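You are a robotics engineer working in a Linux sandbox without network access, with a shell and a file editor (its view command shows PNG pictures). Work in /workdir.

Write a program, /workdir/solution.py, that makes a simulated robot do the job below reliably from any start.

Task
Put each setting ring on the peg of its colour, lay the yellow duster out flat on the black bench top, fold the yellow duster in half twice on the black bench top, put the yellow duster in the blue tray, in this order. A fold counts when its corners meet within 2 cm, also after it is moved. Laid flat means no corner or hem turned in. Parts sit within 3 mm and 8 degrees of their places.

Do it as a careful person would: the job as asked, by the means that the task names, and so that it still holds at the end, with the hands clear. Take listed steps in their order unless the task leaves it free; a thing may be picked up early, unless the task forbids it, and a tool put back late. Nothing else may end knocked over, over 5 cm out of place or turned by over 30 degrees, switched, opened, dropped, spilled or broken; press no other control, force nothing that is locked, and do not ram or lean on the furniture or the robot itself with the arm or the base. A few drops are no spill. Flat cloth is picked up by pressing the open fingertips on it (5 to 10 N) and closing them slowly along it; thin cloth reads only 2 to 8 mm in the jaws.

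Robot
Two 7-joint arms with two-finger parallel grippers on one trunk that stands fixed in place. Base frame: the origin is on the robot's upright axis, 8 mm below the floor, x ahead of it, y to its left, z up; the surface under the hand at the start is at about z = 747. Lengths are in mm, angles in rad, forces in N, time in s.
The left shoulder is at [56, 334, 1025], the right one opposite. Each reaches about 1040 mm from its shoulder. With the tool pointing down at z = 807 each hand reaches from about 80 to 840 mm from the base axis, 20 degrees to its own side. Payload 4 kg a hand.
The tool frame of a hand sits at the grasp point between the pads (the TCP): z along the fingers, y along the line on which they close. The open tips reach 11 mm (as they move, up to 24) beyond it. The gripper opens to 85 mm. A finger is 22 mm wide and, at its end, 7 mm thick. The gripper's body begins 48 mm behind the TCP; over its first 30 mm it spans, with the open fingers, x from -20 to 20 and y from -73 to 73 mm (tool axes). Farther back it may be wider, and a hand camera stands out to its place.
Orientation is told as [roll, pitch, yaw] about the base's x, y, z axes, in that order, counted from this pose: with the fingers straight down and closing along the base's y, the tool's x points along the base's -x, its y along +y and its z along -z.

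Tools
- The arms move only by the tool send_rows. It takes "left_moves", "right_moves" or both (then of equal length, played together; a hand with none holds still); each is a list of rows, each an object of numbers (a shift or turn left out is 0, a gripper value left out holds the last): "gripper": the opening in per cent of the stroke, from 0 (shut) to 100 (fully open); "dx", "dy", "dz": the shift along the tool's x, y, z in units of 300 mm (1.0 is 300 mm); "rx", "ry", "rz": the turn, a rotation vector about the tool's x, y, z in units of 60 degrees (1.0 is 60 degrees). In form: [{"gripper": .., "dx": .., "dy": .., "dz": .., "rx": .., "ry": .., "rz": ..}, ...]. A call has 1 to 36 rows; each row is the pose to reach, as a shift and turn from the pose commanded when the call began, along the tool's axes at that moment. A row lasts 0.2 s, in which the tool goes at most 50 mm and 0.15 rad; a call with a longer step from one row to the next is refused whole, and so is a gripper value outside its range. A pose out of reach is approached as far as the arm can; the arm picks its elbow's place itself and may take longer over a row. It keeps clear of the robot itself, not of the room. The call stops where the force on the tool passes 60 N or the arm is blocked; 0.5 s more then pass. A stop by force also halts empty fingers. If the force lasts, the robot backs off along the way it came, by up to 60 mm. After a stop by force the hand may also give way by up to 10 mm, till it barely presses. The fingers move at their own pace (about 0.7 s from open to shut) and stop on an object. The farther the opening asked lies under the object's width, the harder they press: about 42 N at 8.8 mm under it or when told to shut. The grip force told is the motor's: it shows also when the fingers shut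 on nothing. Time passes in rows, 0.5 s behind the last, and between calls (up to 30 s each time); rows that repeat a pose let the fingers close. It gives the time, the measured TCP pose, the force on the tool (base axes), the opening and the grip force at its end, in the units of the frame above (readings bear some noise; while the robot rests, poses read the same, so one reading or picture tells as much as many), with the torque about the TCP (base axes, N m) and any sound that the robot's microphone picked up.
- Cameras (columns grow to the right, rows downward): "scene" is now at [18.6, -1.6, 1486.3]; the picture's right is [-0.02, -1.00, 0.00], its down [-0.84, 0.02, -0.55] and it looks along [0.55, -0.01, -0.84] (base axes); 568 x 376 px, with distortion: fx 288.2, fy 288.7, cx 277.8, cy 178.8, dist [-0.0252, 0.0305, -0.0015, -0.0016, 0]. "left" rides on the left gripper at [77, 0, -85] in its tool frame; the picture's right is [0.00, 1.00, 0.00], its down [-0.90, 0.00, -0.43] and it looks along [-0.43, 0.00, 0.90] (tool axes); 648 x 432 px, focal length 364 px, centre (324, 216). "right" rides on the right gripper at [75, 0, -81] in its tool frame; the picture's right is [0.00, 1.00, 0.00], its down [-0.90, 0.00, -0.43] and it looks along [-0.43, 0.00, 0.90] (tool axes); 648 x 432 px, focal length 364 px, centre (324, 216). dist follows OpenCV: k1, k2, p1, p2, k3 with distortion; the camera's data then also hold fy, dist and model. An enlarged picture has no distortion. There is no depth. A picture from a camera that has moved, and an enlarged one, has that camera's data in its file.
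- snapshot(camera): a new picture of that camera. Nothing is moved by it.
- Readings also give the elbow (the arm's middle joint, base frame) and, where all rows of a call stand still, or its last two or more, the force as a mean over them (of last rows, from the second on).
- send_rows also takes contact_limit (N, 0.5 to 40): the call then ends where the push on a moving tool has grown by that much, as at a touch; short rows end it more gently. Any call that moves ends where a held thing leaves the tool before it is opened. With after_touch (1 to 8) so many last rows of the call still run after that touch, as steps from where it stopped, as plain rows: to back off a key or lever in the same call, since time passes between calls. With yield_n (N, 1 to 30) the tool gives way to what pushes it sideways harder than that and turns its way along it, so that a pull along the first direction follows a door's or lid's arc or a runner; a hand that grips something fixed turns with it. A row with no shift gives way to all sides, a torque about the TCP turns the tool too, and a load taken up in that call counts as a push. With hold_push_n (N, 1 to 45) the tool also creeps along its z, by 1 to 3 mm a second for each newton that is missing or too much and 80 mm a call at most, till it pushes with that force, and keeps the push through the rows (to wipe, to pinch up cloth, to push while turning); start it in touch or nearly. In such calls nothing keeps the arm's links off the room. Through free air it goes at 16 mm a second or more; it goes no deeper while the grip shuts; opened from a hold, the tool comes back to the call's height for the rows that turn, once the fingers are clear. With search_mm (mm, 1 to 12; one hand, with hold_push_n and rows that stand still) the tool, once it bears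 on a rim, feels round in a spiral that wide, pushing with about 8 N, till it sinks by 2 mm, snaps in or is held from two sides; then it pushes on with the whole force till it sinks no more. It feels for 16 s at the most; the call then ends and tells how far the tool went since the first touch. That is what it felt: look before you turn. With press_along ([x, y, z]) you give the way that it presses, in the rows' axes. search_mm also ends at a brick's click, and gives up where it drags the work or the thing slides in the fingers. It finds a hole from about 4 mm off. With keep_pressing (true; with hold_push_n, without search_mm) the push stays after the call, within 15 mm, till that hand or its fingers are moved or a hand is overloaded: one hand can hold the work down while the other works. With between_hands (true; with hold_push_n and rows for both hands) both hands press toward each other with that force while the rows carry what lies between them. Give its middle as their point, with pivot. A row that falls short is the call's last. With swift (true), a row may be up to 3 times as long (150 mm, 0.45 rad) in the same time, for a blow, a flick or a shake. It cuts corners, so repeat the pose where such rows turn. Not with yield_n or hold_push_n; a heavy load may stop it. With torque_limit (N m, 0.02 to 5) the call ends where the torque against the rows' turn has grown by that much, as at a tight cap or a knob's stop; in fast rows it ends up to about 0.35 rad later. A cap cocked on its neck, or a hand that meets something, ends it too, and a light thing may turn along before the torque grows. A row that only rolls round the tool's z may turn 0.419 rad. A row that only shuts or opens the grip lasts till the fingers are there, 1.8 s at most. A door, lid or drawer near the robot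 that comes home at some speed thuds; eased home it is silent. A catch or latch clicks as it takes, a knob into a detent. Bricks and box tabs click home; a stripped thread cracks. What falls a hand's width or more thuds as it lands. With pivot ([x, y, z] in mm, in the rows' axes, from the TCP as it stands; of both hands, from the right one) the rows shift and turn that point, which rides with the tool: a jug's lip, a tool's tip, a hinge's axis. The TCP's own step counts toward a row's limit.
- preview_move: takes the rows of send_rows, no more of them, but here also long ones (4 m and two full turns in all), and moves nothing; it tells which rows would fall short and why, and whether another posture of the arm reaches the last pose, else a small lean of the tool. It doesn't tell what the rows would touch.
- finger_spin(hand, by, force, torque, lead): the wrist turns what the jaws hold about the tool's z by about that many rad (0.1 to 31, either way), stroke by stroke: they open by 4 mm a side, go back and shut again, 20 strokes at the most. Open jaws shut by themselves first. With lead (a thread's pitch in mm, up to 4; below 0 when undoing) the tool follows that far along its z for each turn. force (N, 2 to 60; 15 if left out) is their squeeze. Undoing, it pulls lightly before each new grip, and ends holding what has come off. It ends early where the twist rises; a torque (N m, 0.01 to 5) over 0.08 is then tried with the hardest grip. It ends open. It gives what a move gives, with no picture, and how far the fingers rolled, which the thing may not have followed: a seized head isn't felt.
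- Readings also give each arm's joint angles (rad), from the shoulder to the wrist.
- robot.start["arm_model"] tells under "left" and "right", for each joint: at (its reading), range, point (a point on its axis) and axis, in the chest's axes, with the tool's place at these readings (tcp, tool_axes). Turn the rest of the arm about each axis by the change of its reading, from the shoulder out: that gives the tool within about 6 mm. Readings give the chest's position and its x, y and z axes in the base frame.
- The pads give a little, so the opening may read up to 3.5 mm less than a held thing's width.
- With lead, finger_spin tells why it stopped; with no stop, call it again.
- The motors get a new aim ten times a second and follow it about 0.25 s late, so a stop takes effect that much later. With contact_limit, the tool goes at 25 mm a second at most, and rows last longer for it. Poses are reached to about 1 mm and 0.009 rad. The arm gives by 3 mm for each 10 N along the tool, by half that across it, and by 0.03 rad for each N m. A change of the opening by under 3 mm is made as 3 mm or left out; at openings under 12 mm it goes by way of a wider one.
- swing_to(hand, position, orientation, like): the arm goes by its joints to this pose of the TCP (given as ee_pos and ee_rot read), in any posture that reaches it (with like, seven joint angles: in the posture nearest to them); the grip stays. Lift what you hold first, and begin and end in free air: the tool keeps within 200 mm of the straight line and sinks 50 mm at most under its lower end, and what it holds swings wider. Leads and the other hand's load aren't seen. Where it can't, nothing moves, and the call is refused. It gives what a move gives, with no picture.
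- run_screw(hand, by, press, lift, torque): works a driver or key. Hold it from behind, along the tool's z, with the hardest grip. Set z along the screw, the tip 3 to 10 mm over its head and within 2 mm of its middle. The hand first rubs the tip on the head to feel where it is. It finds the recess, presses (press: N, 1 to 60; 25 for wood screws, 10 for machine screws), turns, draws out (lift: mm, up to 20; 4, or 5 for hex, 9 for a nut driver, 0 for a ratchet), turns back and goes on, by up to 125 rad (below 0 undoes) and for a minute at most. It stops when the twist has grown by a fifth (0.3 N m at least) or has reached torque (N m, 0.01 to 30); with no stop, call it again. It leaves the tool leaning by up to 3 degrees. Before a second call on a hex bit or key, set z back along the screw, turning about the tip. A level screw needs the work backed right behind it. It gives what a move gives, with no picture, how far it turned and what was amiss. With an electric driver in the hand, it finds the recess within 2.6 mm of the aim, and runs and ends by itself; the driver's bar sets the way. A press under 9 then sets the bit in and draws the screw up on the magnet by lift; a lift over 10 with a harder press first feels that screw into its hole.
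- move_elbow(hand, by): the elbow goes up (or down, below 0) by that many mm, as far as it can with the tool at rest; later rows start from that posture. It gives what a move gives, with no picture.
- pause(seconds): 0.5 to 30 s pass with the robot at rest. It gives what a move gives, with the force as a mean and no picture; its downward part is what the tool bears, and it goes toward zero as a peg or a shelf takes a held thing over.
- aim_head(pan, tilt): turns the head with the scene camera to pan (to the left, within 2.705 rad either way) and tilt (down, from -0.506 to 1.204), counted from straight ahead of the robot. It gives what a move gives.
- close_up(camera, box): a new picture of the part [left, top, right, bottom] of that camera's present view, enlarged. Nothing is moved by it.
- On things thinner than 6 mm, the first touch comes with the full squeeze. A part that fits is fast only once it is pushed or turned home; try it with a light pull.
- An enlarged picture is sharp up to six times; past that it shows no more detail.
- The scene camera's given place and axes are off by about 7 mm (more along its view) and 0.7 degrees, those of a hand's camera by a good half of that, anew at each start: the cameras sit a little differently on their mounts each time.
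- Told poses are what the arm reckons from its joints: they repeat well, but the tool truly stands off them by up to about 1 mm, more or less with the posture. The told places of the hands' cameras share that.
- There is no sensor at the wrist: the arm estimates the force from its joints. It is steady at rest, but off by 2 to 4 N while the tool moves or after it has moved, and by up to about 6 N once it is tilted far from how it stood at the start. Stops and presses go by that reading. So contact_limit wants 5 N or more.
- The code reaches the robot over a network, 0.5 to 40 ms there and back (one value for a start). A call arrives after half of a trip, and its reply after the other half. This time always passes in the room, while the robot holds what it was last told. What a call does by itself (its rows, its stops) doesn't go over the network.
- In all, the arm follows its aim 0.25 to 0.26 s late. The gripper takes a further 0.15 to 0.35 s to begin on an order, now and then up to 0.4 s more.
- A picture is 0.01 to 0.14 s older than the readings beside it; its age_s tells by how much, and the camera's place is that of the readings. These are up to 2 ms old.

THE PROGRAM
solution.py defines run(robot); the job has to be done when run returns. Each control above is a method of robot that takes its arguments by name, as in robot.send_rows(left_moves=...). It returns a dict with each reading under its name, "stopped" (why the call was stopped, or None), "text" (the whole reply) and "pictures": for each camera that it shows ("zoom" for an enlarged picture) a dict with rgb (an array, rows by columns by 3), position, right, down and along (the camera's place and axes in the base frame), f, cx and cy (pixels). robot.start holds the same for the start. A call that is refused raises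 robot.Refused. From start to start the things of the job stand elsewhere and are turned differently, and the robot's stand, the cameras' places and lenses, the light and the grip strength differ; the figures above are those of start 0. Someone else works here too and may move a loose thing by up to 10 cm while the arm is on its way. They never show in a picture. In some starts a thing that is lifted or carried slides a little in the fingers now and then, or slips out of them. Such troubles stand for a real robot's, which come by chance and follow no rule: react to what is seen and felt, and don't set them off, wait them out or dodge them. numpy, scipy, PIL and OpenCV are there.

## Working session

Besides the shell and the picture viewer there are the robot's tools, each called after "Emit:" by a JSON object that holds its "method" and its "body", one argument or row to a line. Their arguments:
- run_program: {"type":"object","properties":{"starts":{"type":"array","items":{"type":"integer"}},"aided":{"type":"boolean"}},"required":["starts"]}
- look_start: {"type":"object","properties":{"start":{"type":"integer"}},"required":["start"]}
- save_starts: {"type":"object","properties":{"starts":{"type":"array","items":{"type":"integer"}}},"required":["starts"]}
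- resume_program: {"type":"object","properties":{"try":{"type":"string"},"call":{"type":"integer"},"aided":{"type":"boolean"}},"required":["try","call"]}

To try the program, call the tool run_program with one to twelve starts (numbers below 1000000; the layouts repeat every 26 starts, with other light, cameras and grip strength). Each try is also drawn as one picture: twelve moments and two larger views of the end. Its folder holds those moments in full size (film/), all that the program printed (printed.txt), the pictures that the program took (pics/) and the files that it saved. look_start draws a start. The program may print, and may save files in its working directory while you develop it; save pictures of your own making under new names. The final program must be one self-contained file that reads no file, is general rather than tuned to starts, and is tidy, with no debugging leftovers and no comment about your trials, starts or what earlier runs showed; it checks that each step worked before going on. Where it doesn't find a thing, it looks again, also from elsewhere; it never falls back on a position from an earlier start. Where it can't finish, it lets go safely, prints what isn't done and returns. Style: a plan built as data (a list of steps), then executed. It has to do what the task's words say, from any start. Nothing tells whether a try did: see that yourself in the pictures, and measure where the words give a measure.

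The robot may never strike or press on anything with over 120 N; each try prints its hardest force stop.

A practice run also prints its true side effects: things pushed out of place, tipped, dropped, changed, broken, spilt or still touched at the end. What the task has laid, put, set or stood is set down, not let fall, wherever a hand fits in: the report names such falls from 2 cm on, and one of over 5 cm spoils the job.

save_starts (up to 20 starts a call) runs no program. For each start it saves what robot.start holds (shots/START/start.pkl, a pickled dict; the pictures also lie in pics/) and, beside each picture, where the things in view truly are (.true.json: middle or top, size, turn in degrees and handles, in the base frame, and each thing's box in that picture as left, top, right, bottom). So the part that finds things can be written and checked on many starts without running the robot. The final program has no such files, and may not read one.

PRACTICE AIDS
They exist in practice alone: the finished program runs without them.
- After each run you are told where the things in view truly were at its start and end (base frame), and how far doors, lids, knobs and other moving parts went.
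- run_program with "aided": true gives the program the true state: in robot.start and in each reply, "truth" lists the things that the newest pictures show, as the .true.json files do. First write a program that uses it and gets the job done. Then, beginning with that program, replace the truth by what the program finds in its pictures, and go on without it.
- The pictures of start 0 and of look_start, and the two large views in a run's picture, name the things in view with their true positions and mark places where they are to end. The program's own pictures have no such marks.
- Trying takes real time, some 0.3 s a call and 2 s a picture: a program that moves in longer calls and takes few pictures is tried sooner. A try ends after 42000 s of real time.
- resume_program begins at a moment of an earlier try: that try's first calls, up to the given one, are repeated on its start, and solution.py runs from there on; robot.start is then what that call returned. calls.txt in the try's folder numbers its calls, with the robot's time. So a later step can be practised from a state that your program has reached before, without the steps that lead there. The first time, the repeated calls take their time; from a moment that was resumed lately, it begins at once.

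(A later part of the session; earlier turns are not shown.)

```bash
cd /workdir; cat src/60_rings.py; sed -n '126,245p' src/50_bench.py
```

```text
# ---------------------------------------------------------------------------------------------
# The setting rings
# ---------------------------------------------------------------------------------------------

Hold = namedtuple("Hold", "lean take_yaw put_yaw")
CARRY_HEIGHT = STAND_HEIGHT + 10


def rings_in(bench, view, xy, half, scale):
    rings = loose_rings(Plan(view, xy, half, bench.z + RING_HEIGHT, scale))
    return [ring for ring in rings if gap([bench.outlines["stand"]], ring.xy) > 5]


def find_rings(bench, colours=COLOURS):
    """Looks over the bench till the loose rings of these colours are found."""
    missing = set(colours)
    for view, xy in bench.search():
        for ring in rings_in(bench, view, xy, 270, 1.6):
            if ring.colour in missing:
                bench.rings[ring.colour] = ring, view, view.pixels(ring.xy, bench.z + RING_HEIGHT)
                bench.outlines[ring.colour] = circle(ring.xy, ring.radius)
                bench.radii[ring.colour] = ring.radius
                missing.discard(ring.colour)
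        if not missing:
            return
    raise Setback(f"no loose {' or '.join(sorted(missing))} ring was found")


def ring_pose(xy, foot, yaw, lean):
    """The pose in which the pads are round a ring that stands at xy on the level `foot`."""
    return tip_pose(xy - 5 * np.sin(lean) * toward(yaw), foot + 1.5 + 11 * np.sin(lean), yaw,
                    lean * toward(yaw))


def choose_hold(hand, radius, take, put):
    """How to hold a ring so that the arm reaches, and the fingers have room, where it is taken and
    where it is put; each of these is a place, its level and the outlines in the way there."""
    def best_yaw(lean, xy, foot, obstacles):
        def merit(yaw):
            fingers = [xy + side * (radius + out) * left_of(toward(yaw))
                       for side in (-1, 1) for out in (12, 32)]
            p = ring_pose(xy, foot, yaw, lean)
            reach = min(ease(hand, p), ease(hand, shifted(p, dz=CLEAR_HEIGHT)))
            return (min(reach, 45) + 5 * min(reach, 10) + 3 * min(gap(obstacles, fingers), 25)
                    - 2 * abs(yaw - easy_yaw(hand, xy)))

        return max((merit(yaw), yaw) for yaw in easy_yaw(hand, xy) + np.linspace(-2.7, 2.7, 55))

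    holds = []
    for lean in np.arange(0, 0.8, 0.1):
        (taking, take_yaw), (putting, put_yaw) = best_yaw(lean, *take), best_yaw(lean, *put)
        holds.append((taking + putting - 25 * lean, Hold(lean, take_yaw, put_yaw)))
    return max(holds)[1]


def hover_over_ring(bench, colour):
    """Brings the open fingers over the ring, following it if it has been moved."""
    hand, top = bench.ring_hand, bench.z + RING_HEIGHT
    ring, first_view, pixel = bench.rings.pop(colour)
    del bench.outlines[colour]
    peg = (bench.pegs[colour].xy, bench.z + BLOCK_HEIGHT,
           [circle(p.xy, p.radius - 4) for c, p in bench.pegs.items() if c != colour])
    high = True
    for _ in range(8):
        if high:
            hold = choose_hold(hand, ring.radius, (ring.xy, bench.z, bench.others()), peg)
        over = ring_pose(ring.xy, bench.z + (95 if high else 30), hold.take_yaw, hold.lean)
        direct = dist(bench.arms.position(hand)[:2], over[:2]) < 20
        bench.go({hand: over}, 0 if direct else CLEAR_HEIGHT, opening=2 * ring.radius + 16)
        view = bench.eyes.whole(hand)
        near = rings_in(bench, view, ring.xy, 150, 2.5)
        rim = rim_near(Plan(view, ring.xy, 40, top, 4), ring.xy, ring.radius, 3.0)
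        same = [r for r in near if r.colour == colour or dist(r.xy, ring.xy) < 15]
        same = [r for r in same + [rim] * (rim.support > 0.6) if abs(r.radius - ring.radius) < 1]
        for other in near:
            if other.colour in bench.rings:
                bench.outlines[other.colour] = circle(other.xy, other.radius)
        if not same:
            raise Setback(f"the {colour} ring is no longer where it was seen")
        still, ring = dist(same[0].xy, ring.xy) < (15 if high else 5), same[0]
        if still and not high:
            if dist(first_view.ground(pixel, top), ring.xy) < 12 and first_view.error is bench.overview.error:
                bench.landmarks.append((first_view, pixel, ring.xy, top))
            bench.radii[colour] = ring.radius
            return ring, hold
        high = not still
    raise Setback(f"the {colour} ring does not stay in one place")


def route(bench, start, goal):
    """A corner by way of which a low load passes as little over other things as it can, and the
    height at which to carry it."""
    steps, shares = np.arange(-240, 241, 20), np.linspace(0, 1, 30)[:, None]
    corners = ((start + goal) / 2 + grid_of(steps, steps))[:, None]
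    legs, room, cost = [end + shares * (corners - end) for end in (start, goal)], bench.room(), 0
    for leg in legs:
        heap = np.array([gap([bench.outlines["duster"]], line[::3]) for line in leg])
        toll = np.clip(35 - room(leg), 0, None).mean(axis=1) / 4
        cost += np.linalg.norm(leg[:, -1] - leg[:, 0], axis=1) * (1 + toll) + 5 * np.clip(70 - heap, 0, 70)
    best = cost.argmin()
    low = gap([bench.outlines["duster"]], [leg[best, 5:] for leg in legs]) > 25
    return corners[best, 0], CARRY_HEIGHT if low else CLEAR_HEIGHT


def carry_ring(bench, goal):
    here = bench.arms.pose(bench.ring_hand)
    start, end = tip_of(here)[:2], tip_of(goal)[:2]
    corner, height = route(bench, start, end)
    between = here + (goal - here) * dist(start, corner) / (dist(start, corner) + dist(corner, end) + 1)
    way = [here, shifted(between, corner - tip_of(between)[:2]), goal]
    raised = [shifted(p, dz=max(0, bench.z + height - tip_of(p)[2])) for p in way]
    bench.arms.move(bench.ring_hand, *raised, goal, step=30)


def free_place(bench, near):
    """A bare place on the bench, close to the given one and in easy reach of the hand."""
    steps = np.arange(-250, 251, 10)
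    places = near + grid_of(steps, steps)
    reach = np.linalg.norm(places - SHOULDER[bench.ring_hand], axis=1)
    merit = (10 * np.minimum(bench.room()(places[None])[0], 70) - np.linalg.norm(places - near, axis=1)
             - 3 * np.abs(reach - np.clip(reach, 300, 620)))
    return places[merit.argmax()]


def set_ring_down(bench):
    """Stands the ring that the hand holds, if it still does, on a bare place of the bench."""
    arms, hand = bench.arms, bench.ring_hand
    if arms.holds(hand):
        here = arms.pose(hand)
        xy = free_place(bench, tip_of(here)[:2])
        over = within_reach(hand, xy, bench.z + CARRY_HEIGHT, here[3], here[4:])[1]
        carry_ring(bench, over)
        arms.move(hand, shifted(over, dz=-CARRY_HEIGHT), step=4, contact_limit=7)
        arms.grip([hand], arms.width(hand) + 20)
    bench.put_back = None


def line_up(bench, colour, ring, hold, offset):
    """Sees the held ring and its peg in one picture, and returns the pose that seats the ring.
    `offset` is where the ring's top was when it was gripped, in the tool's axes."""
    arms, hand, foot = bench.arms, bench.ring_hand, bench.z + BLOCK_HEIGHT
    peg = bench.pegs[colour]
    beside = peg.xy + 22 * toward(hold.put_yaw)
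    carry_ring(bench, ring_pose(beside, bench.z + CARRY_HEIGHT, hold.put_yaw, hold.lean))
    view = bench.eyes.whole(hand)
    top = arms.position(hand) + arms.axes(hand) @ offset
    held = rim_near(Plan(view, top, 40, top[2], 5), top[:2], ring.radius, 3.0)
    plan = Plan(view, peg.xy, 45, foot, 4)
    disc = peg_discs(plan).get(colour) or rim_near(plan, peg.xy, peg.radius, 3.0)
    DBG('held', held.xy - top[:2], held.radius - ring.radius, held.support, 'disc', disc.xy - peg.xy, disc.radius - peg.radius, disc.support)
    if held.support < 0.5 or dist(held.xy, top[:2]) > 1.2 or abs(held.radius - ring.radius) > 1.2:
        raise Setback(f"the {colour} ring has shifted in the fingers")
    if disc.support < 0.5 or dist(disc.xy, peg.xy) > 12:
        raise Setback("the peg stand is no longer where it was seen")
    bench.note_pegs({c: p._replace(xy=p.xy + disc.xy - peg.xy) for c, p in bench.pegs.items()})
    return shifted(arms.pose(hand), disc.xy - held.xy, foot + RING_HEIGHT - top[2])


def slide_on(bench, seated):
    """Lowers the held ring over the peg till it stands on the block."""
    arms, hand = bench.arms, bench.ring_hand
    above = shifted(seated, dz=CARRY_HEIGHT - BLOCK_HEIGHT)
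    arms.move(hand, above, step=12)
    arms.settle({hand: above})
    arms.move(hand, shifted(seated, dz=0.5), step=2.5, contact_limit=7)
    DBG('slide', arms.position(hand) - seated[:3], arms.force(hand))
    short = arms.position(hand)[2] - seated[2]
    if short > 2:
        search = {"search_mm": 4} if short > 14 else {}
        arms.call("send_rows", **{hand + "_moves": [{}] * 5}, hold_push_n=8, **search)
        DBG('search', arms.position(hand) - seated[:3], arms.force(hand))
    if arms.position(hand)[2] > seated[2] + 12:
        arms.move(hand, above)
        raise Setback("the ring did not go down the peg")


def is_shaded(bench, view, peg):
    """Whether the pale part round a peg is uneven, as a ring is and a bare white disc is not."""
    plan = Plan(view, peg.xy, 30, bench.z + BLOCK_HEIGHT, 4)
    pin = hull_of([*circle(peg.xy, 5), *circle(view.lifted(peg.xy, bench.z + STAND_HEIGHT, plan.z), 5)])
    disc = plan.inside(circle(peg.xy, peg.radius)) & ~plan.inside(pin)
    light = (plan.saturation < 0.2) & (plan.value > 0.5 * plan.value[disc].max())
    shades = plan.value[disc & plan.shaped(light, cv2.MORPH_ERODE, 4)]
    return len(shades) > 50 and np.percentile(shades, 10) < 0.9 * np.percentile(shades, 90)


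def sits_on_peg(bench, view, colour):
    peg, radius = bench.pegs[colour], bench.radii[colour]
    plan = Plan(view, peg.xy, 40, bench.z + BLOCK_HEIGHT + RING_HEIGHT, 4)
    least = 0.45 if colour == "white" and is_shaded(bench, view, peg) else 0.72
    rims = (rim_near(plan, xy, radius, 2.5) for xy in (peg.xy, *circle(peg.xy, 4)[::2]))
    return any(rim.support > least and dist(rim.xy, peg.xy) < 7 and abs(rim.radius - radius) < 1.2 for rim in rims)


def look_at_peg(bench, colour):
    """Whether the ring is on its peg, as seen from up to three sides."""
    return any(sits_on_peg(bench, bench.look_down(bench.ring_hand, bench.pegs[colour].xy, 200, spin), colour)
               for spin in (0.0, 1.5, -1.5))


def stray_in(bench, plan, colour):
    """The middle and the outline of something that is pale or of the ring's colour, has about
    its size and is no known thing; None if there is no such thing."""
    radius, known = bench.radii[colour], np.zeros(plan.seen.shape, bool)
    odd = pale(plan) if colour == "white" else pale(plan) | plan.coloured(colour)
    for c in {colour, "white", *bench.seated}:
        peg = bench.pegs[c]
        levels = [(peg.radius + 2, BLOCK_HEIGHT), (8, STAND_HEIGHT)]
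        levels += [(bench.radii[c] + 3, BLOCK_HEIGHT + RING_HEIGHT)] * (c in bench.seated)
        known |= plan.inside(hull_of([plan.view.lifted(xy, bench.z + height, plan.z)
                                      for size, height in levels for xy in circle(peg.xy, size)]))
    known |= bench.room("stand")(plan.grid) < 12
    for patch in plan.patches(plan.shaped(plan.shaped(odd & ~known, cv2.MORPH_CLOSE, 4), cv2.MORPH_OPEN, 7), 180):
        box = box_round(plan.grid[patch])
        if 1.4 * radius < np.linalg.norm(length_and_width(box)[0]) < 2 * radius + 14:
            votes = np.float32(plan.inside(hull_of(plan.grid[patch]))) * 2 - ~known
            fit = cv2.filter2D(votes, -1, np.float32(plan.disc(2 * radius)))
            return plan.grid[fit >= fit.max() - 4 * radius * plan.scale ** 2].mean(axis=0), box
    return None


def rescue_ring(bench, colour, xy):
    """Stands a ring that lies on the stand, leans on it or lies on its side back on the bench."""
    arms, hand, radius = bench.arms, bench.ring_hand, bench.radii[colour]
    arms.grip([hand], STROKE)
    for _ in range(2):
        stray = stray_in(bench, Plan(bench.look_down(hand, xy, 220), xy, 50, bench.z + 24, 3), colour)
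        if stray is None:
            return False
        xy, box = stray
    length, width = length_and_width(box)
    DBG('stray', xy, np.linalg.norm([length, width], axis=1), gap([bench.outlines["stand"]], xy))
    if gap([bench.outlines["stand"]], xy) > radius + 15:
        if np.linalg.norm(width) > 0.8 * np.linalg.norm(length):
            return False
        way = max(unit(width), -unit(width), key=lambda way: gap(bench.others(), xy + 30 * way))
        yaw = wound(hand, xy, heading(length))
        start, end = (within_reach(hand, xy + reach * way, bench.z + 2 * radius - 5, yaw, np.zeros(2))[1]
                      for reach in (-28, 10))
        bench.go({hand: start}, opening=0)
        arms.move(hand, end, step=5, contact_limit=10)
        return True
    foot = bench.z + BLOCK_HEIGHT * (gap([bench.outlines["stand"]], xy) < 0)
    pegs = [circle(peg.xy, bench.radii[c] if c in bench.seated else 5) for c, peg in bench.pegs.items()]
    spot = (xy, foot, pegs if foot > bench.z else bench.others())
    hold = choose_hold(hand, radius, spot, spot)
    round_it = ring_pose(xy, foot, hold.take_yaw, hold.lean)
    bench.go({hand: shifted(round_it, dz=45)}, opening=2 * radius + 16)
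    arms.move(hand, round_it, step=4, contact_limit=6)
    arms.rise([hand], 1.5)
    bench.put_back = partial(set_ring_down, bench)
    arms.grip([hand], 2 * radius + 3, 4, 4)
    arms.rise([hand], STAND_HEIGHT, step=10)
    set_ring_down(bench)
    return True


def regain_ring(bench, colour):
    """Finds a ring that has been lost sight of: on its peg, or else ready to be taken again."""
    bench.seated.discard(colour)
    view = follow_stand(bench)
    middle = bench.outlines["stand"].mean(axis=0)
    stray = stray_in(bench, Plan(view, middle, 150, bench.z + 24, 2), colour)
    if sits_on_peg(bench, view, colour) and look_at_peg(bench, colour):
        return bench.seated.add(colour)
    if stray and gap([bench.outlines["stand"]], stray[0]) < bench.radii[colour]:
        rescue_ring(bench, colour, stray[0])
    with contextlib.suppress(Setback):
        return find_rings(bench, [colour])
    if look_at_peg(bench, colour):
        return bench.seated.add(colour)
    for view, xy in bench.search(near=middle):
        stray = stray_in(bench, Plan(view, xy, 200, bench.z + RING_HEIGHT, 1.6), colour)
        if stray and rescue_ring(bench, colour, stray[0]):
            break
        bench.rest()
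    return find_rings(bench, [colour])


def put_ring(bench, colour):
    if colour not in bench.rings:
        regain_ring(bench, colour)
    if colour in bench.seated:
        return
    arms, hand, top = bench.arms, bench.ring_hand, bench.z + RING_HEIGHT
    ring, hold = hover_over_ring(bench, colour)
    DBG(colour, ring, hold)
    round_it = ring_pose(ring.xy, bench.z, hold.take_yaw, hold.lean)
    arms.move(hand, shifted(round_it, dz=20), round_it, step=5, contact_limit=8)
    if arms.position(hand)[2] > round_it[2] + 3:
        raise Setback(f"the fingers met something beside the {colour} ring")
    bench.put_back = partial(set_ring_down, bench)
    arms.grip([hand], 2 * ring.radius + 3, 2 * ring.radius - 10, 2 * ring.radius - 10)
    held = rim_near(Plan(bench.eyes.whole(hand), ring.xy, 40, top, 5), ring.xy, ring.radius, 3.0)
    DBG('width', arms.width(hand), held.xy - ring.xy, held.radius - ring.radius, held.support)
    if abs(arms.width(hand) + 1.5 - 2 * ring.radius) > 4 or held.support < 0.5:
        raise Setback(f"the {colour} ring is not in the fingers")
    offset = arms.axes(hand).T @ ([*held.xy, top] - arms.position(hand))
    slide_on(bench, line_up(bench, colour, held, hold, offset))
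    arms.grip([hand], 2 * ring.radius + 10)
    bench.put_back = None
    arms.rise([hand], 45, step=20)
    if not sits_on_peg(bench, bench.eyes.whole(hand), colour):
        raise Setback(f"the {colour} ring is not seen on its peg")
    bench.seated.add(colour)


def check_rings(bench):
    """Makes sure that every ring is still on its peg, and puts back any that is not."""
    bench.rest()
    view = follow_stand(bench)
    for colour in COLOURS:
        if not (sits_on_peg(bench, view, colour) or look_at_peg(bench, colour)):
            put_ring(bench, colour)
    bench.rest()


def get_ready(bench):
    for hand in HANDS:
        bench.unwind(hand)
    bench.aim(*HEAD_AIM)
    bench.overview = bench.eyes.whole("scene")
    calibrate_head(bench)


def feel_bench(bench):
    """Measures the bench's height by touching it, with each hand, where it is bare."""
    plan = Plan(bench.eyes.whole("scene"), (550, 0), 450, bench.z, 0.5)
    shade = plan.value / np.median(plan.value)
    bare = (plan.saturation < 0.3) & (shade < 1.5) & (shade > 0.6)
    room = ndimage.distance_transform_edt(bare).astype(np.float32) / plan.scale
    arms, heights = bench.arms, []
    for hand in HANDS:
        side = np.sign(SHOULDER[hand][1])
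        spots = np.array([[(x, side * y) for x in range(400, 600, 25) for y in range(0, 350, 25)
                           if bench.onto_bench((x, y)) > 80]], float)
        xy = spots[0, plan.sample(room, spots).argmax()]
        over = pose(xy, bench.level(35), easy_yaw(hand, xy))
        bench.go({hand: over}, opening=0)
        if not arms.move(hand, shifted(over, dz=-80), step=4, contact_limit=6):
            raise Setback("the bench was not felt")
        arms.grip([hand], *[0] * 5, hold_push_n=6)
        heights.append(arms.position(hand)[2] - TIP)
        bench.rest()
    bench.z = np.mean(heights) if np.ptp(heights) < 3 else min(heights)


def find_stand(bench):
    """Finds the pegs and measures them from several sides, which calibrates the hand's camera."""
    z = bench.z + BLOCK_HEIGHT
    for view, xy in bench.search():
        discs = peg_discs(Plan(view, xy, 300, z))
        if len(discs) >= 2:
            break
    else:
        raise Setback("the peg stand was not found")
    middle = np.mean([disc.xy for disc in discs.values()], axis=0)
    bench.rest()
    from_head = Plan(bench.eyes.close("scene", middle, z, 170), middle, 190, z, 2)
    hand = bench.ring_hand = nearer_hand(middle)
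    out, sightings, radii = unit(middle - SHOULDER[hand]), [], {}
    for spin, ahead, aside, distance in ((0, 0, 0, 290), (1.5, -50, 0, 240), (0, -20, 60, 240),
                                         (0, -20, -60, 240), (-1.5, -50, 0, 240)):
        view = bench.look_down(hand, middle + ahead * out + aside * left_of(out), distance, spin)
        discs = peg_discs(Plan(view, middle, 180, z, 2))
        sightings += [(view, COLOURS.index(c), view.pixels(d.xy, z)) for c, d in discs.items()]
        radii.update({c: d.radius for c, d in discs.items()})
        if len(discs) == len(COLOURS):
            middle = np.mean([disc.xy for disc in discs.values()], axis=0)

    def misfit(pegs):
        return [view.ground(pixel, z) - pegs[2 * i:2 * i + 2] for view, i, pixel in sightings]

    if len(radii) < len(COLOURS) or len(sightings) < 12:
        raise Setback("the pegs were not seen well enough")
    pegs = bench.eyes.calibrate(hand, misfit, np.tile(middle, len(COLOURS)))
    if np.percentile(np.abs(misfit(pegs)), 90) > 1.5:
        raise Setback("the pictures of the pegs disagree")
    bench.note_pegs({c: Round(pegs[2 * i:2 * i + 2], radii[c], 1.0) for i, c in enumerate(COLOURS)})
    bench.landmarks = [(from_head.view, from_head.view.pixels(d.xy, z), bench.pegs[c].xy, z)
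                       for c, d in peg_discs(from_head).items()]
    calibrate_head(bench)


def follow_stand(bench):
    """Looks down on the stand, and moves the pegs' places along with it if it has been moved."""
    hand, z = bench.ring_hand, bench.z + BLOCK_HEIGHT
    bench.arms.grip([hand], STROKE)
    for distance in (290, 450, 290):
        old = box_round(bench.outlines["stand"])
        middle, sides = old.mean(axis=0), length_and_width(old)
        view = bench.look_down(hand, middle + 25 * unit(SHOULDER[hand] - middle), distance)
        for new in tops_of(Plan(view, middle, 260, z), "warm", BLOCK_HEIGHT, 4000):
            DBG('stand', np.linalg.norm(length_and_width(new), axis=1), np.linalg.norm(sides, axis=1), new.mean(axis=0) - middle)
            if dist(*np.linalg.norm([sides, length_and_width(new)], axis=2)) > 20:
                continue
            turn = wrap(2 * (heading(length_and_width(new)[0]) - heading(sides[0]))) / 2
            if dist(new.mean(axis=0), middle) < 5 and abs(turn) < 0.05:
                return view
            axes = np.array([toward(turn), left_of(toward(turn))])
            bench.note_pegs({colour: peg._replace(xy=new.mean(axis=0) + (peg.xy - middle) @ axes)
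                             for colour, peg in bench.pegs.items()})
    return view


def calibrate_head(bench):
    """Fits the head's camera to the things that the hand's camera has measured as well."""
    def misfit(_):
        return [view.ground(pixel, z) - xy for view, pixel, xy, z in bench.landmarks]

    if bench.landmarks:
        bench.eyes.calibrate("scene", misfit)
    plan = Plan(bench.overview, (500, 0), 850, bench.z, 0.6)
    bench.front = front_edge(plan)
    bench.edges = [bench.front, side_edge(plan, bench.front, 1), side_edge(plan, bench.front, -1)]
    point, inward = bench.edges[-1]
    bench.arms.wall = point - 30 * inward, inward


def find_tray(bench):
    z = bench.z + TRAY_HEIGHT
    for view, xy in bench.search(near=np.mean(bench.outlines.get("tray", [(600, -400)]), axis=0)):
        trays = tops_of(Plan(view, xy, 400, z, 0.6), "blue", TRAY_HEIGHT, 15000)
        for _ in range(2 if trays else 0):
            middle = trays[0].mean(axis=0)
            hand = nearer_hand(middle)
            bench.arms.grip([hand], 0)
            view = bench.look_down(hand, middle + 45 * unit(SHOULDER[hand] - middle), 480)
            trays = tops_of(Plan(view, middle, 320, z), "blue", TRAY_HEIGHT, 15000)
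            if not trays:
                break
            if dist(trays[0].mean(axis=0), middle) < 35:
                bench.outlines["tray"] = trays[0]
                return
    raise Setback("the blue tray was not found")
```

```bash
cd /workdir && wc -l src/*.py && cat src/70_cloth.py src/75_flat.py
```

```text
  108 src/10_head.py
  221 src/20_arms.py
  158 src/30_views.py
  127 src/40_finding.py
  245 src/50_bench.py
  317 src/60_rings.py
  352 src/70_cloth.py
  171 src/75_flat.py
  116 src/78_fold.py
   66 src/80_plan.py
   80 src/base0.py
  104 src/dev.py
 2065 total


# ---------------------------------------------------------------------------------------------
# Seeing the duster
# ---------------------------------------------------------------------------------------------

class Shape:
    """The duster's outline as one picture shows it."""

    def __init__(self, plan, mask):
        self.plan, self.mask, self.area = plan, mask, plan.area(mask)
        cells = max(cv2.findContours(mask.astype(np.uint8), cv2.RETR_EXTERNAL,
                                     cv2.CHAIN_APPROX_NONE)[0], key=len)[:, 0]
        self.outline = plan.grid[cells[:, 1], cells[:, 0]]
        self.hull, self.box = hull_of(self.outline), box_round(self.outline)
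        self.middle = self.box.mean(axis=0)
        self.corners = largest_quadrangle(self.hull)
        self.side = np.sqrt(cv2.contourArea(np.float32(self.corners)))

    def outermost(self, way, among=slice(None)):
        points = self.outline[among]
        return points[(points @ way).argmax()]

    def around(self, xy, radius):
        """The share of the way round a point that is cloth, and the way to that cloth."""
        ways = toward(np.linspace(0, 2 * np.pi, 120, endpoint=False)).T
        cloth = self.plan.sample(self.mask.astype(np.float32), (xy + radius * ways)[None])[0]
        return cloth.mean(), unit(cloth @ ways)

    def bluntness(self, xy):
        """By how many degrees the outline at a point differs from a square corner."""
        return np.mean([abs(360 * self.around(xy, radius)[0] - 90) for radius in (12, 25, 50)])

    def waviness(self, a, b):
        """How far the outline strays from the straight line between two of its points."""
        return max(abs(gap([self.outline], xy)) for xy in np.linspace(a, b, 20))

    def facing(self, way):
        """The corners anticlockwise, beginning with the two whose side faces that way."""
        turns = [np.roll(self.corners, -i, axis=0) for i in range(4)]
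        return max(turns, key=lambda c: unit(c[1] - c[0]) @ left_of(toward(way)))

    def frame(self, way):
        """The rectangle that fits the middle parts of the four sides: its middle, the direction
        of its side nearest to the heading `way`, its length that way and its width."""
        corners, ends = self.facing(way), []
        for a, b in zip(corners, np.roll(corners, -1, axis=0)):
            along, inward = (self.outline - a) @ (b - a) / dist(a, b) ** 2, left_of(unit(b - a))
            depth = (self.outline - a) @ inward
            ends.append([a + share * (b - a) + inward * np.median(depth[(abs(along - share) < 0.17) & (depth < 60)])
                         for share in (0.27, 0.73)])
        (far, left, near, right), runs = np.mean(ends, axis=1), np.diff(ends, axis=1)[:, 0]
        ahead = unit(runs[3] - runs[1] + left_of(runs[2] - runs[0]))
        middle = (far + near) @ ahead / 2 * ahead + (left + right) @ left_of(ahead) / 2 * left_of(ahead)
        return middle, ahead, (far - near) @ ahead, (left - right) @ left_of(ahead)

    def ledge(self, corner, along, inward):
        """How far lower layers stick out at the side that runs from a corner: the hem that lies
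        on them shows as a thin dark line."""
        runs, depths = np.arange(24.0, 64.0), np.arange(-16.0, 48.0, 0.5)
        strip, view = corner + runs[:, None, None] * along + depths[:, None] * inward, self.plan.view
        green = cv2.remap(view.rgb[..., 1], np.float32(view.pixels(strip, self.plan.z)), None, cv2.INTER_LINEAR)
        dark = ndimage.gaussian_filter1d(np.log(green + 5), 1.6, axis=1, order=2)
        rim = hem = np.median(depths[(self.plan.sample(np.float32(self.mask), strip) > 0.5).argmax(axis=1)])
        rows, columns = np.indices(dark.shape)
        for slant in np.arange(-0.6, 0.61, 0.04):
            lines = ndimage.map_coordinates(dark, [rows, columns + slant * (rows - rows.mean())], order=1)
            hem = depths[np.percentile(lines, 35, axis=0) > 2.6 * np.median(np.abs(dark))].max(initial=hem)
        return hem - rim

    def corner_gap(self, way):
        """How far apart the stacked corners that point toward a heading are seen to lie."""
        corner, after, _, before = np.roll(self.corners, -(self.corners @ toward(way)).argmax(), axis=0)
        one, other = unit(after - corner), unit(before - corner)
        return 1.15 * np.hypot(self.ledge(corner, one, left_of(one)), self.ledge(corner, other, -left_of(other)))

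    def overhang(self, length, width):
        """By how much the outline exceeds a size; a top layer that hides the others does that."""
        return (np.linalg.norm(length_and_width(self.box), axis=1) - (length, width)).max()

    def is_rectangle(self, length, width, slack):
        sides = np.linalg.norm(self.corners - np.roll(self.corners, 1, axis=0), axis=1)
        misfit = min(np.abs(sides - wanted * 2).max() for wanted in ([length, width], [width, length]))
        blunt = max(min(dist(c, b) for c in self.corners) for b in self.box)
        wavy = max(map(self.waviness, self.corners, np.roll(self.corners, 1, axis=0)))
        DBG('  rect', sides, 'misfit', misfit, 'blunt', blunt, 'wavy', wavy, 'area', self.area / length / width)
        return misfit < slack and blunt < 1.3 * slack and wavy < 0.8 * slack


def largest_quadrangle(hull):
    points = cv2.approxPolyDP(np.float32(hull), 0.7, True)[:, 0].astype(float)
    points = np.repeat(points, 1 if len(points) > 3 else 4, axis=0)
    quads = points[np.array(list(itertools.combinations(range(len(points)), 4)))]
    one, other = quads[:, 2] - quads[:, 0], quads[:, 3] - quads[:, 1]
    return quads[(one[:, 0] * other[:, 1] - one[:, 1] * other[:, 0]).argmax()]


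def cloth_in(bench, plan):
    """What is yellow, with the duller shades that border on it."""
    yellow, dull = plan.coloured("yellow"), plan.coloured("warm")
    if "stand" in bench.outlines:
        foot = bench.outlines["stand"]
        top = [plan.view.lifted(xy, bench.z + BLOCK_HEIGHT, plan.z) for xy in foot]
        stand = plan.inside(hull_of([*foot, *top]))
        yellow, dull = yellow & ~stand, dull & ~plan.shaped(stand, cv2.MORPH_DILATE, 16)
    yellow = plan.shaped(yellow, cv2.MORPH_OPEN, 4)
    grown = ndimage.binary_dilation(yellow, iterations=int(12 * plan.scale), mask=dull | yellow)
    return ndimage.binary_fill_holes(plan.shaped(grown, cv2.MORPH_CLOSE, 4))


def look_at_duster(bench, middle, half):
    view = bench.eyes.close("scene", middle, bench.z, half + 15)
    plan = Plan(view, middle, half + 70, bench.z + 2)
    for mask in plan.patches(cloth_in(bench, plan), 6000)[:1]:
        shape = Shape(plan, mask)
        bench.outlines["duster"] = shape.hull
        SHOW(shape)
        return shape
    raise Setback("the yellow duster is out of sight")


def find_duster(bench):
    """Looks at the whole duster with the hands out of the way."""
    bench.rest()
    for pan, tilt in (HEAD_AIM, (0.0, 0.7), (0.6, 0.95), (-0.6, 0.95)):
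        bench.aim(pan, tilt)
        plan = Plan(bench.eyes.whole("scene"), (620, 0), 620, bench.z + 2, 0.4)
        for patch in plan.patches(cloth_in(bench, plan), 6000)[:1]:
            middle, half = cv2.minEnclosingCircle(np.float32(plan.grid[patch]))
            return look_at_duster(bench, np.array(middle), half)
    raise Setback("the yellow duster was not found")


# ---------------------------------------------------------------------------------------------
# Handling the duster
# ---------------------------------------------------------------------------------------------

Station = namedtuple("Station", "xy height way lean")


def finger_room(bench, xy):
    """How far a place is from the stand and from the tray's rim."""
    return min(gap([bench.outlines["stand"]], xy), abs(gap([bench.outlines["tray"]], xy)))


def choose_grips(bench, spots, orders=None, turns=(0.0,), swing=0.0):
    """Shares out the spots (a place and the heading of the ridge to raise there) among the hands,
    which are to turn by `swing` afterwards. Returns the pose in which each hand pinches; None if
    the arms cannot do it."""
    def choices(hand, xy, ridge):
        for flip, turn, lean in itertools.product((0, np.pi), turns, np.linspace(-0.6, 0.6, 9)):
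            yaw = wound(hand, xy, ridge + flip + turn)
            p = tip_pose(xy, bench.z + 11 * abs(np.sin(lean)), yaw, lean * toward(yaw))
            reach = min(ease(hand, p), ease(hand, shifted(p, dz=CLEAR_HEIGHT)), bench.arms.wall_room(p))
            if reach > 0:
                twist = abs(yaw + swing - easy_yaw(hand, xy))
                yield comfort(reach) - 150 * abs(lean) - 90 * abs(turn) - 3 * twist, p

    best, grips = -np.inf, None
    if min(finger_room(bench, xy) for xy, _ in spots) < 20:
        return None
    for order in orders or itertools.permutations(HANDS, len(spots)):
        for picks in itertools.product(*(choices(h, *spot) for h, spot in zip(order, spots))):
            merit, poses = sum(m for m, _ in picks), {h: p for h, (_, p) in zip(order, picks)}
            if merit > best:
                room = min(apart(poses), apart({h: shifted(p, dz=LARGEST_SIDE / 2) for h, p in poses.items()}))
                merit += comfort(room + 15) + 0.05 * min(room - 100, 0)
                if merit > best and room > 0:
                    best, grips = merit, poses
    return grips


def check_unmoved(bench, name, colour, height):
    """Makes sure that nothing of a thing shows outside the outline by which the hands are led."""
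    outline, z = bench.outlines[name], bench.z + height
    middle, half = box_round(outline).mean(axis=0), np.ptp(outline, axis=0).max() / 2 + 100
    plan = Plan(bench.eyes.close("scene", middle, z, half), middle, half, z, 0.7)
    strayed = plan.coloured(colour) & ~plan.shaped(plan.inside(outline), cv2.MORPH_DILATE, 16 + 2 * height)
    strayed &= ~plan.shaped(plan.inside(bench.outlines["stand"]), cv2.MORPH_DILATE, 60)
    for point, inward in bench.edges:
        strayed &= (plan.grid - point) @ inward > 0
    DBG('  strayed', plan.area(strayed))
    if plan.patches(strayed, 400):
        raise Setback(f"the {name} is no longer where it was seen")


def touch_down(bench, grips, span):
    """Presses the fingertips, `span` apart, on the cloth."""
    if grips is None:
        raise Spoilt("the duster lies out of the hands' reach")
    DBG('  grips', *[(h, tip_of(p)[:2], np.degrees(p[3:])) for h, p in grips.items()], apart(grips))
    arms = bench.arms
    bench.go({h: shifted(p, dz=50) for h, p in grips.items()}, opening=span)
    for hand in grips:
        arms.raise_elbow(hand)
    arms.follow({h: [shifted(p, dz=30), shifted(p, dz=2)] for h, p in grips.items()}, step=5, contact_limit=9)
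    check_unmoved(bench, "duster", "yellow", 2)
    if any(arms.position(h)[2] > p[2] + 27 for h, p in grips.items()):
        raise Setback("the fingers met something above the cloth")
    arms.grip(grips, span, span, span, hold_push_n=PRESS)


def leaving(at):
    """The stations by which open fingers leave the edge that they have laid down."""
    return [at._replace(xy=at.xy + 45 * np.tan(at.lean) * toward(at.way), height=height)
            for height in (at.height + 45, CLEAR_HEIGHT)]


class Carry:
    """Hands that hold the duster and lead it, as one, along the heading `way`."""

    def __init__(self, bench, hands, way):
        self.bench, self.arms, self.way = bench, bench.arms, way
        grips = {h: self.arms.pose(h) for h in hands}
        tips = {h: tip_of(p)[:2] for h, p in grips.items()}
        self.start = np.mean(list(tips.values()), axis=0)
        self.aside = {h: (xy - self.start) @ left_of(toward(way)) for h, xy in tips.items()}
        self.yaws = {h: p[3] - way for h, p in grips.items()}
        self.splay = self.toe = 0.0

    @property
    def span(self):
        return np.ptp(list(self.aside.values()))

    def widen(self, span):
        self.aside = {h: np.sign(aside) * span / 2 for h, aside in self.aside.items()}

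    def stretch(self, at, most):
        """Moves the hands apart till the cloth between them is taut, and eases it again."""
        if self.span < most:
            self.widen(most)
            self.through(at, step=3, contact_limit=7)
            self.widen(dist(*(tip_of(self.arms.pose(h)) for h in HANDS)) - 12)
            DBG('  span', self.span)

    def poses(self, at):
        """The hands' poses at a station, and how well they suit the arms."""
        ahead, left = toward(at.way), left_of(toward(at.way))
        for splay in np.arange(0, self.splay + 0.01, 0.05):
            found = {h: within_reach(h, at.xy + aside * left, self.bench.z + at.height,
                                     at.way + self.yaws[h] - self.toe * np.sign(aside),
                                     at.lean * ahead + splay * np.sign(aside) * left)
                     for h, aside in self.aside.items()}
            poses = {h: p for h, (_, p) in found.items()}
            if not self.splay or apart(poses) > 15:
                break
        room = min(apart(poses) + 20, *map(self.arms.wall_room, poses.values()))
        return poses, sum(merit for merit, _ in found.values()) + comfort(room)

    def through(self, *stations, step=30, **options):
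        poses = [self.poses(at)[0] for at in stations]
        self.arms.follow({h: [p[h] for p in poses] for h in self.aside}, step=step, slack=45, **options)
        self.way = stations[-1].way
        if min(map(self.arms.width, self.aside)) < EMPTY:
            raise Setback("the duster slipped out of the fingers")

    def let_go(self, at, opening=34):
        self.arms.grip(list(self.aside), opening)
        self.bench.put_back = None
        clear = [self.poses(station)[0] for station in leaving(at)]
        self.arms.follow({h: [p[h] for p in clear] for h in self.aside})


def runway(bench, length, lead, lean, middle, way):
    """The stations by which cloth that hangs `length` long is laid round `middle`, with the hands
    ending `lead` beyond it. The hem is first drawn over the bench's front edge, which combs out
    its corners, or else brushed along the top."""
    end, uphill = middle + lead * toward(way), bench.front[1] @ toward(way)
    if uphill > 0.8:
        outside = (bench.onto_bench(end) + 30 + 60 * lean) / uphill
        opening = (outside, 1.05 * length + 10), (outside, 0.62 * length), (35, 25 + 0.05 * length)
    else:
        opening = (1.25 * length + 28, 1.05 * length + 5), (0.75 * length + 13, 0.78 * length), (0.1 * length, 0.12 * length + 3)
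    return [Station(end - back * toward(way), height, way, lean) for back, height in (*opening, (0, 14))]


def roominess(bench, middles, way, length, width):
    """A score for each of these middles: how clear of other things cloth would lie round it."""
    fine, coarse = np.linspace(-0.5, 0.5, 25), np.linspace(-0.4, 0.4, 7)
    under = np.vstack([grid_of(fine, (-0.5, 0.5)), grid_of((-0.5, 0.5), fine), grid_of(coarse, coarse)])
    points = middles[:, None] + under * (length, width) @ [toward(way), left_of(toward(way))]
    free = bench.room("duster")(points).min(axis=1)
    return comfort(free - 5) + 10 * np.minimum(free - 5, 0)


def choose_runway(carry, length, width, stations_for, way, turn):
    """Where to lay the hanging cloth: clear of other things, within reach, and as near to the
    middle of the workplace and to the heading `way` as that allows."""
    middles = grid_of(range(320, 700, 8), range(-280, 380, 10))
    options = []
    for off in np.arange(-turn, turn + 0.05, 0.1):
        brushed = roominess(carry.bench, middles - 40 * toward(way + off), way + off, length, width)
        merit = (roominess(carry.bench, middles, way + off, length, width) + 0.1 * brushed
                 - 40 * abs(off) - 0.06 * np.linalg.norm(middles - WORK_PLACE, axis=1))
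        options += [(merit[i], way + off, middles[i]) for i in np.argsort(-merit)[np.arange(20) ** 2]]
    best, stations = -np.inf, None
    for merit, way, middle in sorted(options, key=lambda option: -option[0])[:500]:
        if merit > best:
            trial = stations_for(middle, way)
            merit += carry.poses(trial[0])[1] / 2 + min(carry.poses(at)[1] for at in (trial[-1], *leaving(trial[-1])))
            if merit > best:
                best, stations = merit, trial
    DBG('  runway', stations[-1].xy, np.degrees(stations[-1].way), best)
    return stations


def free_middle(bench):
    """The middle of a part of the workplace that has room for the duster."""
    middles = grid_of(range(380, 560, 20), range(-200, 200, 20))
    merit = roominess(bench, middles, 0, 300, 300) - 0.1 * np.linalg.norm(middles - WORK_PLACE, axis=1)
    return middles[merit.argmax()]


def lay_aside(bench):
    """Lays whatever cloth the hands still hold down on the bench."""
    arms = bench.arms
    held = {h: arms.pose(h) for h in HANDS if arms.holds(h)}
    for hand in set(HANDS) - set(held):
        bench.go({hand: REST[hand]}, opening=34)
    if held:
        *xy, height = np.mean([tip_of(p) for p in held.values()], axis=0) - bench.z * UP
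        middle = free_middle(bench)
        way = [(middle - [130, 0], height), (middle + [min(height, 300) / 2, 0], 35)] if height > 75 else [(xy, 35)]
        arms.follow({h: [within_reach(h, tip_of(p)[:2] + to - xy, bench.z + up, p[3], p[4:])[1] for to, up in way]
                     for h, p in held.items()}, step=25, slack=80)
        arms.grip(list(held), 34)
    bench.put_back = None


def bite_again(arms, hands):
    """Eases and shuts again the fingers that a kink in the cloth props open."""
    before = dict.fromkeys(hands, np.inf)
    for _ in range(3):
        before = {h: arms.width(h) for h in before if arms.width(h) > ONE_RIDGE and abs(arms.width(h) - before[h]) > 0.5}
        if before:
            arms.grip(before, 13, 0, 0)
            DBG('  bite', *before.items(), [arms.width(h) for h in hands])


def take_up(bench, grips, way, span, layers=1):
    """Pinches up ridges of cloth by closing the pressed fingertips along it."""
    touch_down(bench, grips, span)
    bench.arms.grip(grips, *np.arange(span, 12, -9), 0, 0, 0, hold_push_n=PRESS)
    if layers == 1:
        bite_again(bench.arms, grips)
    DBG('  pinch', [bench.arms.width(h) for h in grips])
    if min(map(bench.arms.width, grips)) < EMPTY:
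        bench.arms.grip(grips, span)
        bench.misses += 1
        raise Setback("the fingers did not catch the cloth")
    bench.put_back, bench.misses = partial(lay_aside, bench), 0
    return Carry(bench, grips, way)


# ---------------------------------------------------------------------------------------------
# Laying the duster flat
# ---------------------------------------------------------------------------------------------

HANGING = Station(np.array([520.0, 0.0]), LARGEST_SIDE + 20, 0.0, 0.0)
ANY_TURN = (0.0, 0.4, -0.4, 0.8, -0.8, 1.2, -1.2)
FAR_PATS = 0.0, [(82, 14), (68, 36), (68, 14), (54, 14), (40, 14), (26, 14), (11, 12)]
NEAR_PATS = np.pi, [(40, 14), (26, 36), (26, 14), (11, 58), (11, 36), (11, 12)]


def is_flat(bench, shape, slack):
    clear = gap([shape.hull], np.vstack(bench.others("duster"))) > -6 and gap(bench.others("duster"), shape.hull) > -6
    return clear and shape.side > 0.945 * LARGEST_SIDE and shape.is_rectangle(shape.side, shape.side, slack)


def is_heap(shape):
    return shape.side < 0.7 * LARGEST_SIDE


def front_of_heap(shape):
    """The left and right ends of the pleated edge that a heap turns to the robot."""
    grid, right = shape.plan.grid, shape.outermost(unit([-1, -0.6]))
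    spacing = np.linalg.norm(shape.outline - right, axis=1)
    left = shape.outermost(unit([-1, 0.25]), (spacing > min(80, 0.8 * spacing.max())) & (spacing < 180))
    out, across = left_of(unit(left - right)), unit(left - right)
    whole = shape.plan.shaped(shape.mask, cv2.MORPH_CLOSE, 10)
    parts = shape.plan.patches(whole & ((grid - right) @ out > -40), 0)
    edge = grid[np.any([part for part in parts if ((grid[part] - left) @ across).min() < 5], axis=0)]
    return edge[(edge @ (out + across)).argmax()], right


def spots_behind(shape, first, second, back, inset):
    """Where a line that runs `back` mm behind two points of the outline enters and leaves the
    cloth, each moved in by `inset`."""
    along = unit(second - first)
    reach = np.arange(-12, dist(first, second) + 12)
    inward = unit(shape.plan.grid[shape.mask].mean(axis=0) - (first + second) / 2)
    line = first + back * inward + reach[:, None] * along
    on_cloth = line[shape.plan.sample(np.float32(shape.mask), line[None])[0] > 0.5]
    return [(on_cloth[0] + inset * along, heading(along)), (on_cloth[-1] - inset * along, heading(along))]


def hem_merit(shape, facing):
    """How much the side that faces that way looks like a hem between two free corners: its
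    length, less something for blunt ends."""
    a, b = shape.facing(facing)[:2]
    DBG('  hem', np.degrees(facing), dist(a, b), shape.bluntness(a), shape.bluntness(b), shape.waviness(a, b))
    return dist(a, b) - sum(6 * max(shape.bluntness(end) - 14, 0) for end in (a, b))


def fetch(bench, shape):
    """Drags the duster with one hand to where there is room for both."""
    middle, plan = free_middle(bench), shape.plan
    inner = plan.grid[::8, ::8][plan.shaped(shape.mask, cv2.MORPH_ERODE, 50)[::8, ::8]]
    xy = max(inner, key=lambda xy: 10 * min(finger_room(bench, xy), 45) - dist(xy, middle))
    way = heading(middle - shape.middle)
    carry = take_up(bench, choose_grips(bench, [(xy, way + np.pi / 2)], turns=ANY_TURN), way, 44)
    goal = Station(carry.start + middle - shape.middle, 20, way, 0)
    carry.through(Station(carry.start, 90, way, 0), goal._replace(height=90), goal)
    carry.let_go(goal)


def hang_up(bench, shape, grips):
    """Lifts the duster in front of the robot, with the cloth between the hands drawn out."""
    way = heading(left_of(tip_of(grips["right"]) - tip_of(grips["left"])))
    carry = take_up(bench, grips, way, 38)
    carry.splay = 0.7
    carry.through(Station(carry.start, 70, way, 0), step=20)
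    carry.through(Station((carry.start + HANGING.xy) / 2, 280, way / 2, 0), HANGING)
    carry.stretch(HANGING, LARGEST_SIDE - 40)
    SHOW(bench.eyes.close("scene", HANGING.xy, bench.z + 280, 250))
    return carry


def open_out(bench, carry):
    """Draws the hanging duster onto the bench over its front edge, till the two corners that come
    last lie free."""
    stations_for = partial(runway, bench, LARGEST_SIDE, LARGEST_SIDE / 2 - 50, 0)
    stations = choose_runway(carry, LARGEST_SIDE - 40, LARGEST_SIDE - 30, stations_for, heading(bench.front[1]), 0.3)
    trailing = stations[-1].way + np.pi
    for carry.toe, enough in ((0.0, 280), (-0.5, 240), (-0.2, 0)):
        carry.through(HANGING, *stations)
        if hem_merit(look_at_duster(bench, stations[-1].xy + 130 * toward(trailing), 250), trailing) > enough:
            break
    carry.let_go(stations[-1])


def lay_out(bench):
    """Lays the duster, which hangs by one hem, down toward the robot."""
    outward = heading(-bench.front[1])
    carry = Carry(bench, HANDS, outward)
    stations_for = partial(runway, bench, LARGEST_SIDE - 24, LARGEST_SIDE / 2 - 34, -0.3)
    stations = choose_runway(carry, LARGEST_SIDE - 8, LARGEST_SIDE - 8, stations_for, outward, 0.3)
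    down = stations[-1]._replace(height=4, lean=0)
    carry.through(*stations, down)
    carry.let_go(down, 44)


def pat_hem(bench, shape, facing, places):
    """Pats out the kinks that pinches have left near the two corners of a side. The places are
    given by how far they lie behind that side and in from its ends."""
    arms, ends = bench.arms, shape.facing(facing)[:2]
    inward = left_of(unit(ends[1] - ends[0]))
    grips = choose_grips(bench, spots_behind(shape, *ends, *places[0]), turns=(0.0, 0.4, -0.4))
    if not grips:
        return
    touch_down(bench, grips, 0)
    down = {hand: arms.pose(hand) for hand in HANDS}
    arms.rise(HANDS, 18)
    for back, inset in np.diff(places, axis=0):
        for hand, p in down.items():
            to_middle = left_of(inward) * np.sign((ends.mean(axis=0) - p[:2]) @ left_of(inward))
            down[hand] = shifted(p, back * inward + inset * to_middle)
            arms.raise_elbow(hand)
        arms.follow({h: [shifted(p, dz=up) for up in (18, 8, 0, 0, 16, 18)] for h, p in down.items()})


def pat_corners(bench, shape):
    """Pats all four corners flat, a second time if need be, and returns the outline afterwards."""
    for _ in range(2):
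        for facing, places in (FAR_PATS, NEAR_PATS):
            with contextlib.suppress(Setback):
                pat_hem(bench, shape, facing, places)
            shape = find_duster(bench)
        if is_flat(bench, shape, 9):
            break
    return shape


def sides_to_take(shape, opened):
    """The pairs of points by which the duster might be lifted, the most promising first. After an
    opening that is the side that came last."""
    if opened:
        return [shape.facing(np.pi)[:2]]
    if is_heap(shape):
        return [front_of_heap(shape)]
    facings = {np.pi: 25, np.pi / 2: 0, -np.pi / 2: 0}
    return [shape.facing(way)[:2] for way in sorted(facings, key=lambda way: -hem_merit(shape, way) - facings[way])]


def lay_flat(bench):
    """Opens the duster out till two opposite hems have shown their whole length, and then lays
    it out. If they stay equally short, a third hem is turned in; the duster is then laid out as
    it is and taken from the side."""
    openings, span = 0, 0.0
    for attempt in range(12):
        shape = find_duster(bench)
        if not openings and is_flat(bench, shape, 23):
            shape = pat_corners(bench, shape)
            if is_flat(bench, shape, max(10.5, 7 + attempt)):
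                bench.duster_side = max(shape.frame(0)[2:])
                return
        hem = hem_merit(shape, np.pi)
        whole = openings and min(span + 20, hem) > LARGEST_SIDE - 20 - 15 * min(openings, 6)
        ready = whole or (openings > 1 and hem > 230 and abs(span + 26 - hem) < 15)
        back = 14 if ready else 65 if openings or not is_heap(shape) else 33
        choices = (choose_grips(bench, spots_behind(shape, *ends, back, 11 + 12 * bench.misses), turns=ANY_TURN)
                   for ends in sides_to_take(shape, openings))
        grips = next(filter(None, choices), None)
        if not grips:
            fetch(bench, shape)
            continue
        carry = hang_up(bench, shape, grips)
        if ready:
            lay_out(bench)
        else:
            open_out(bench, carry)
        openings, span = 0 if ready else openings + 1, carry.span
    raise Setback("the duster does not lie flat yet")
```

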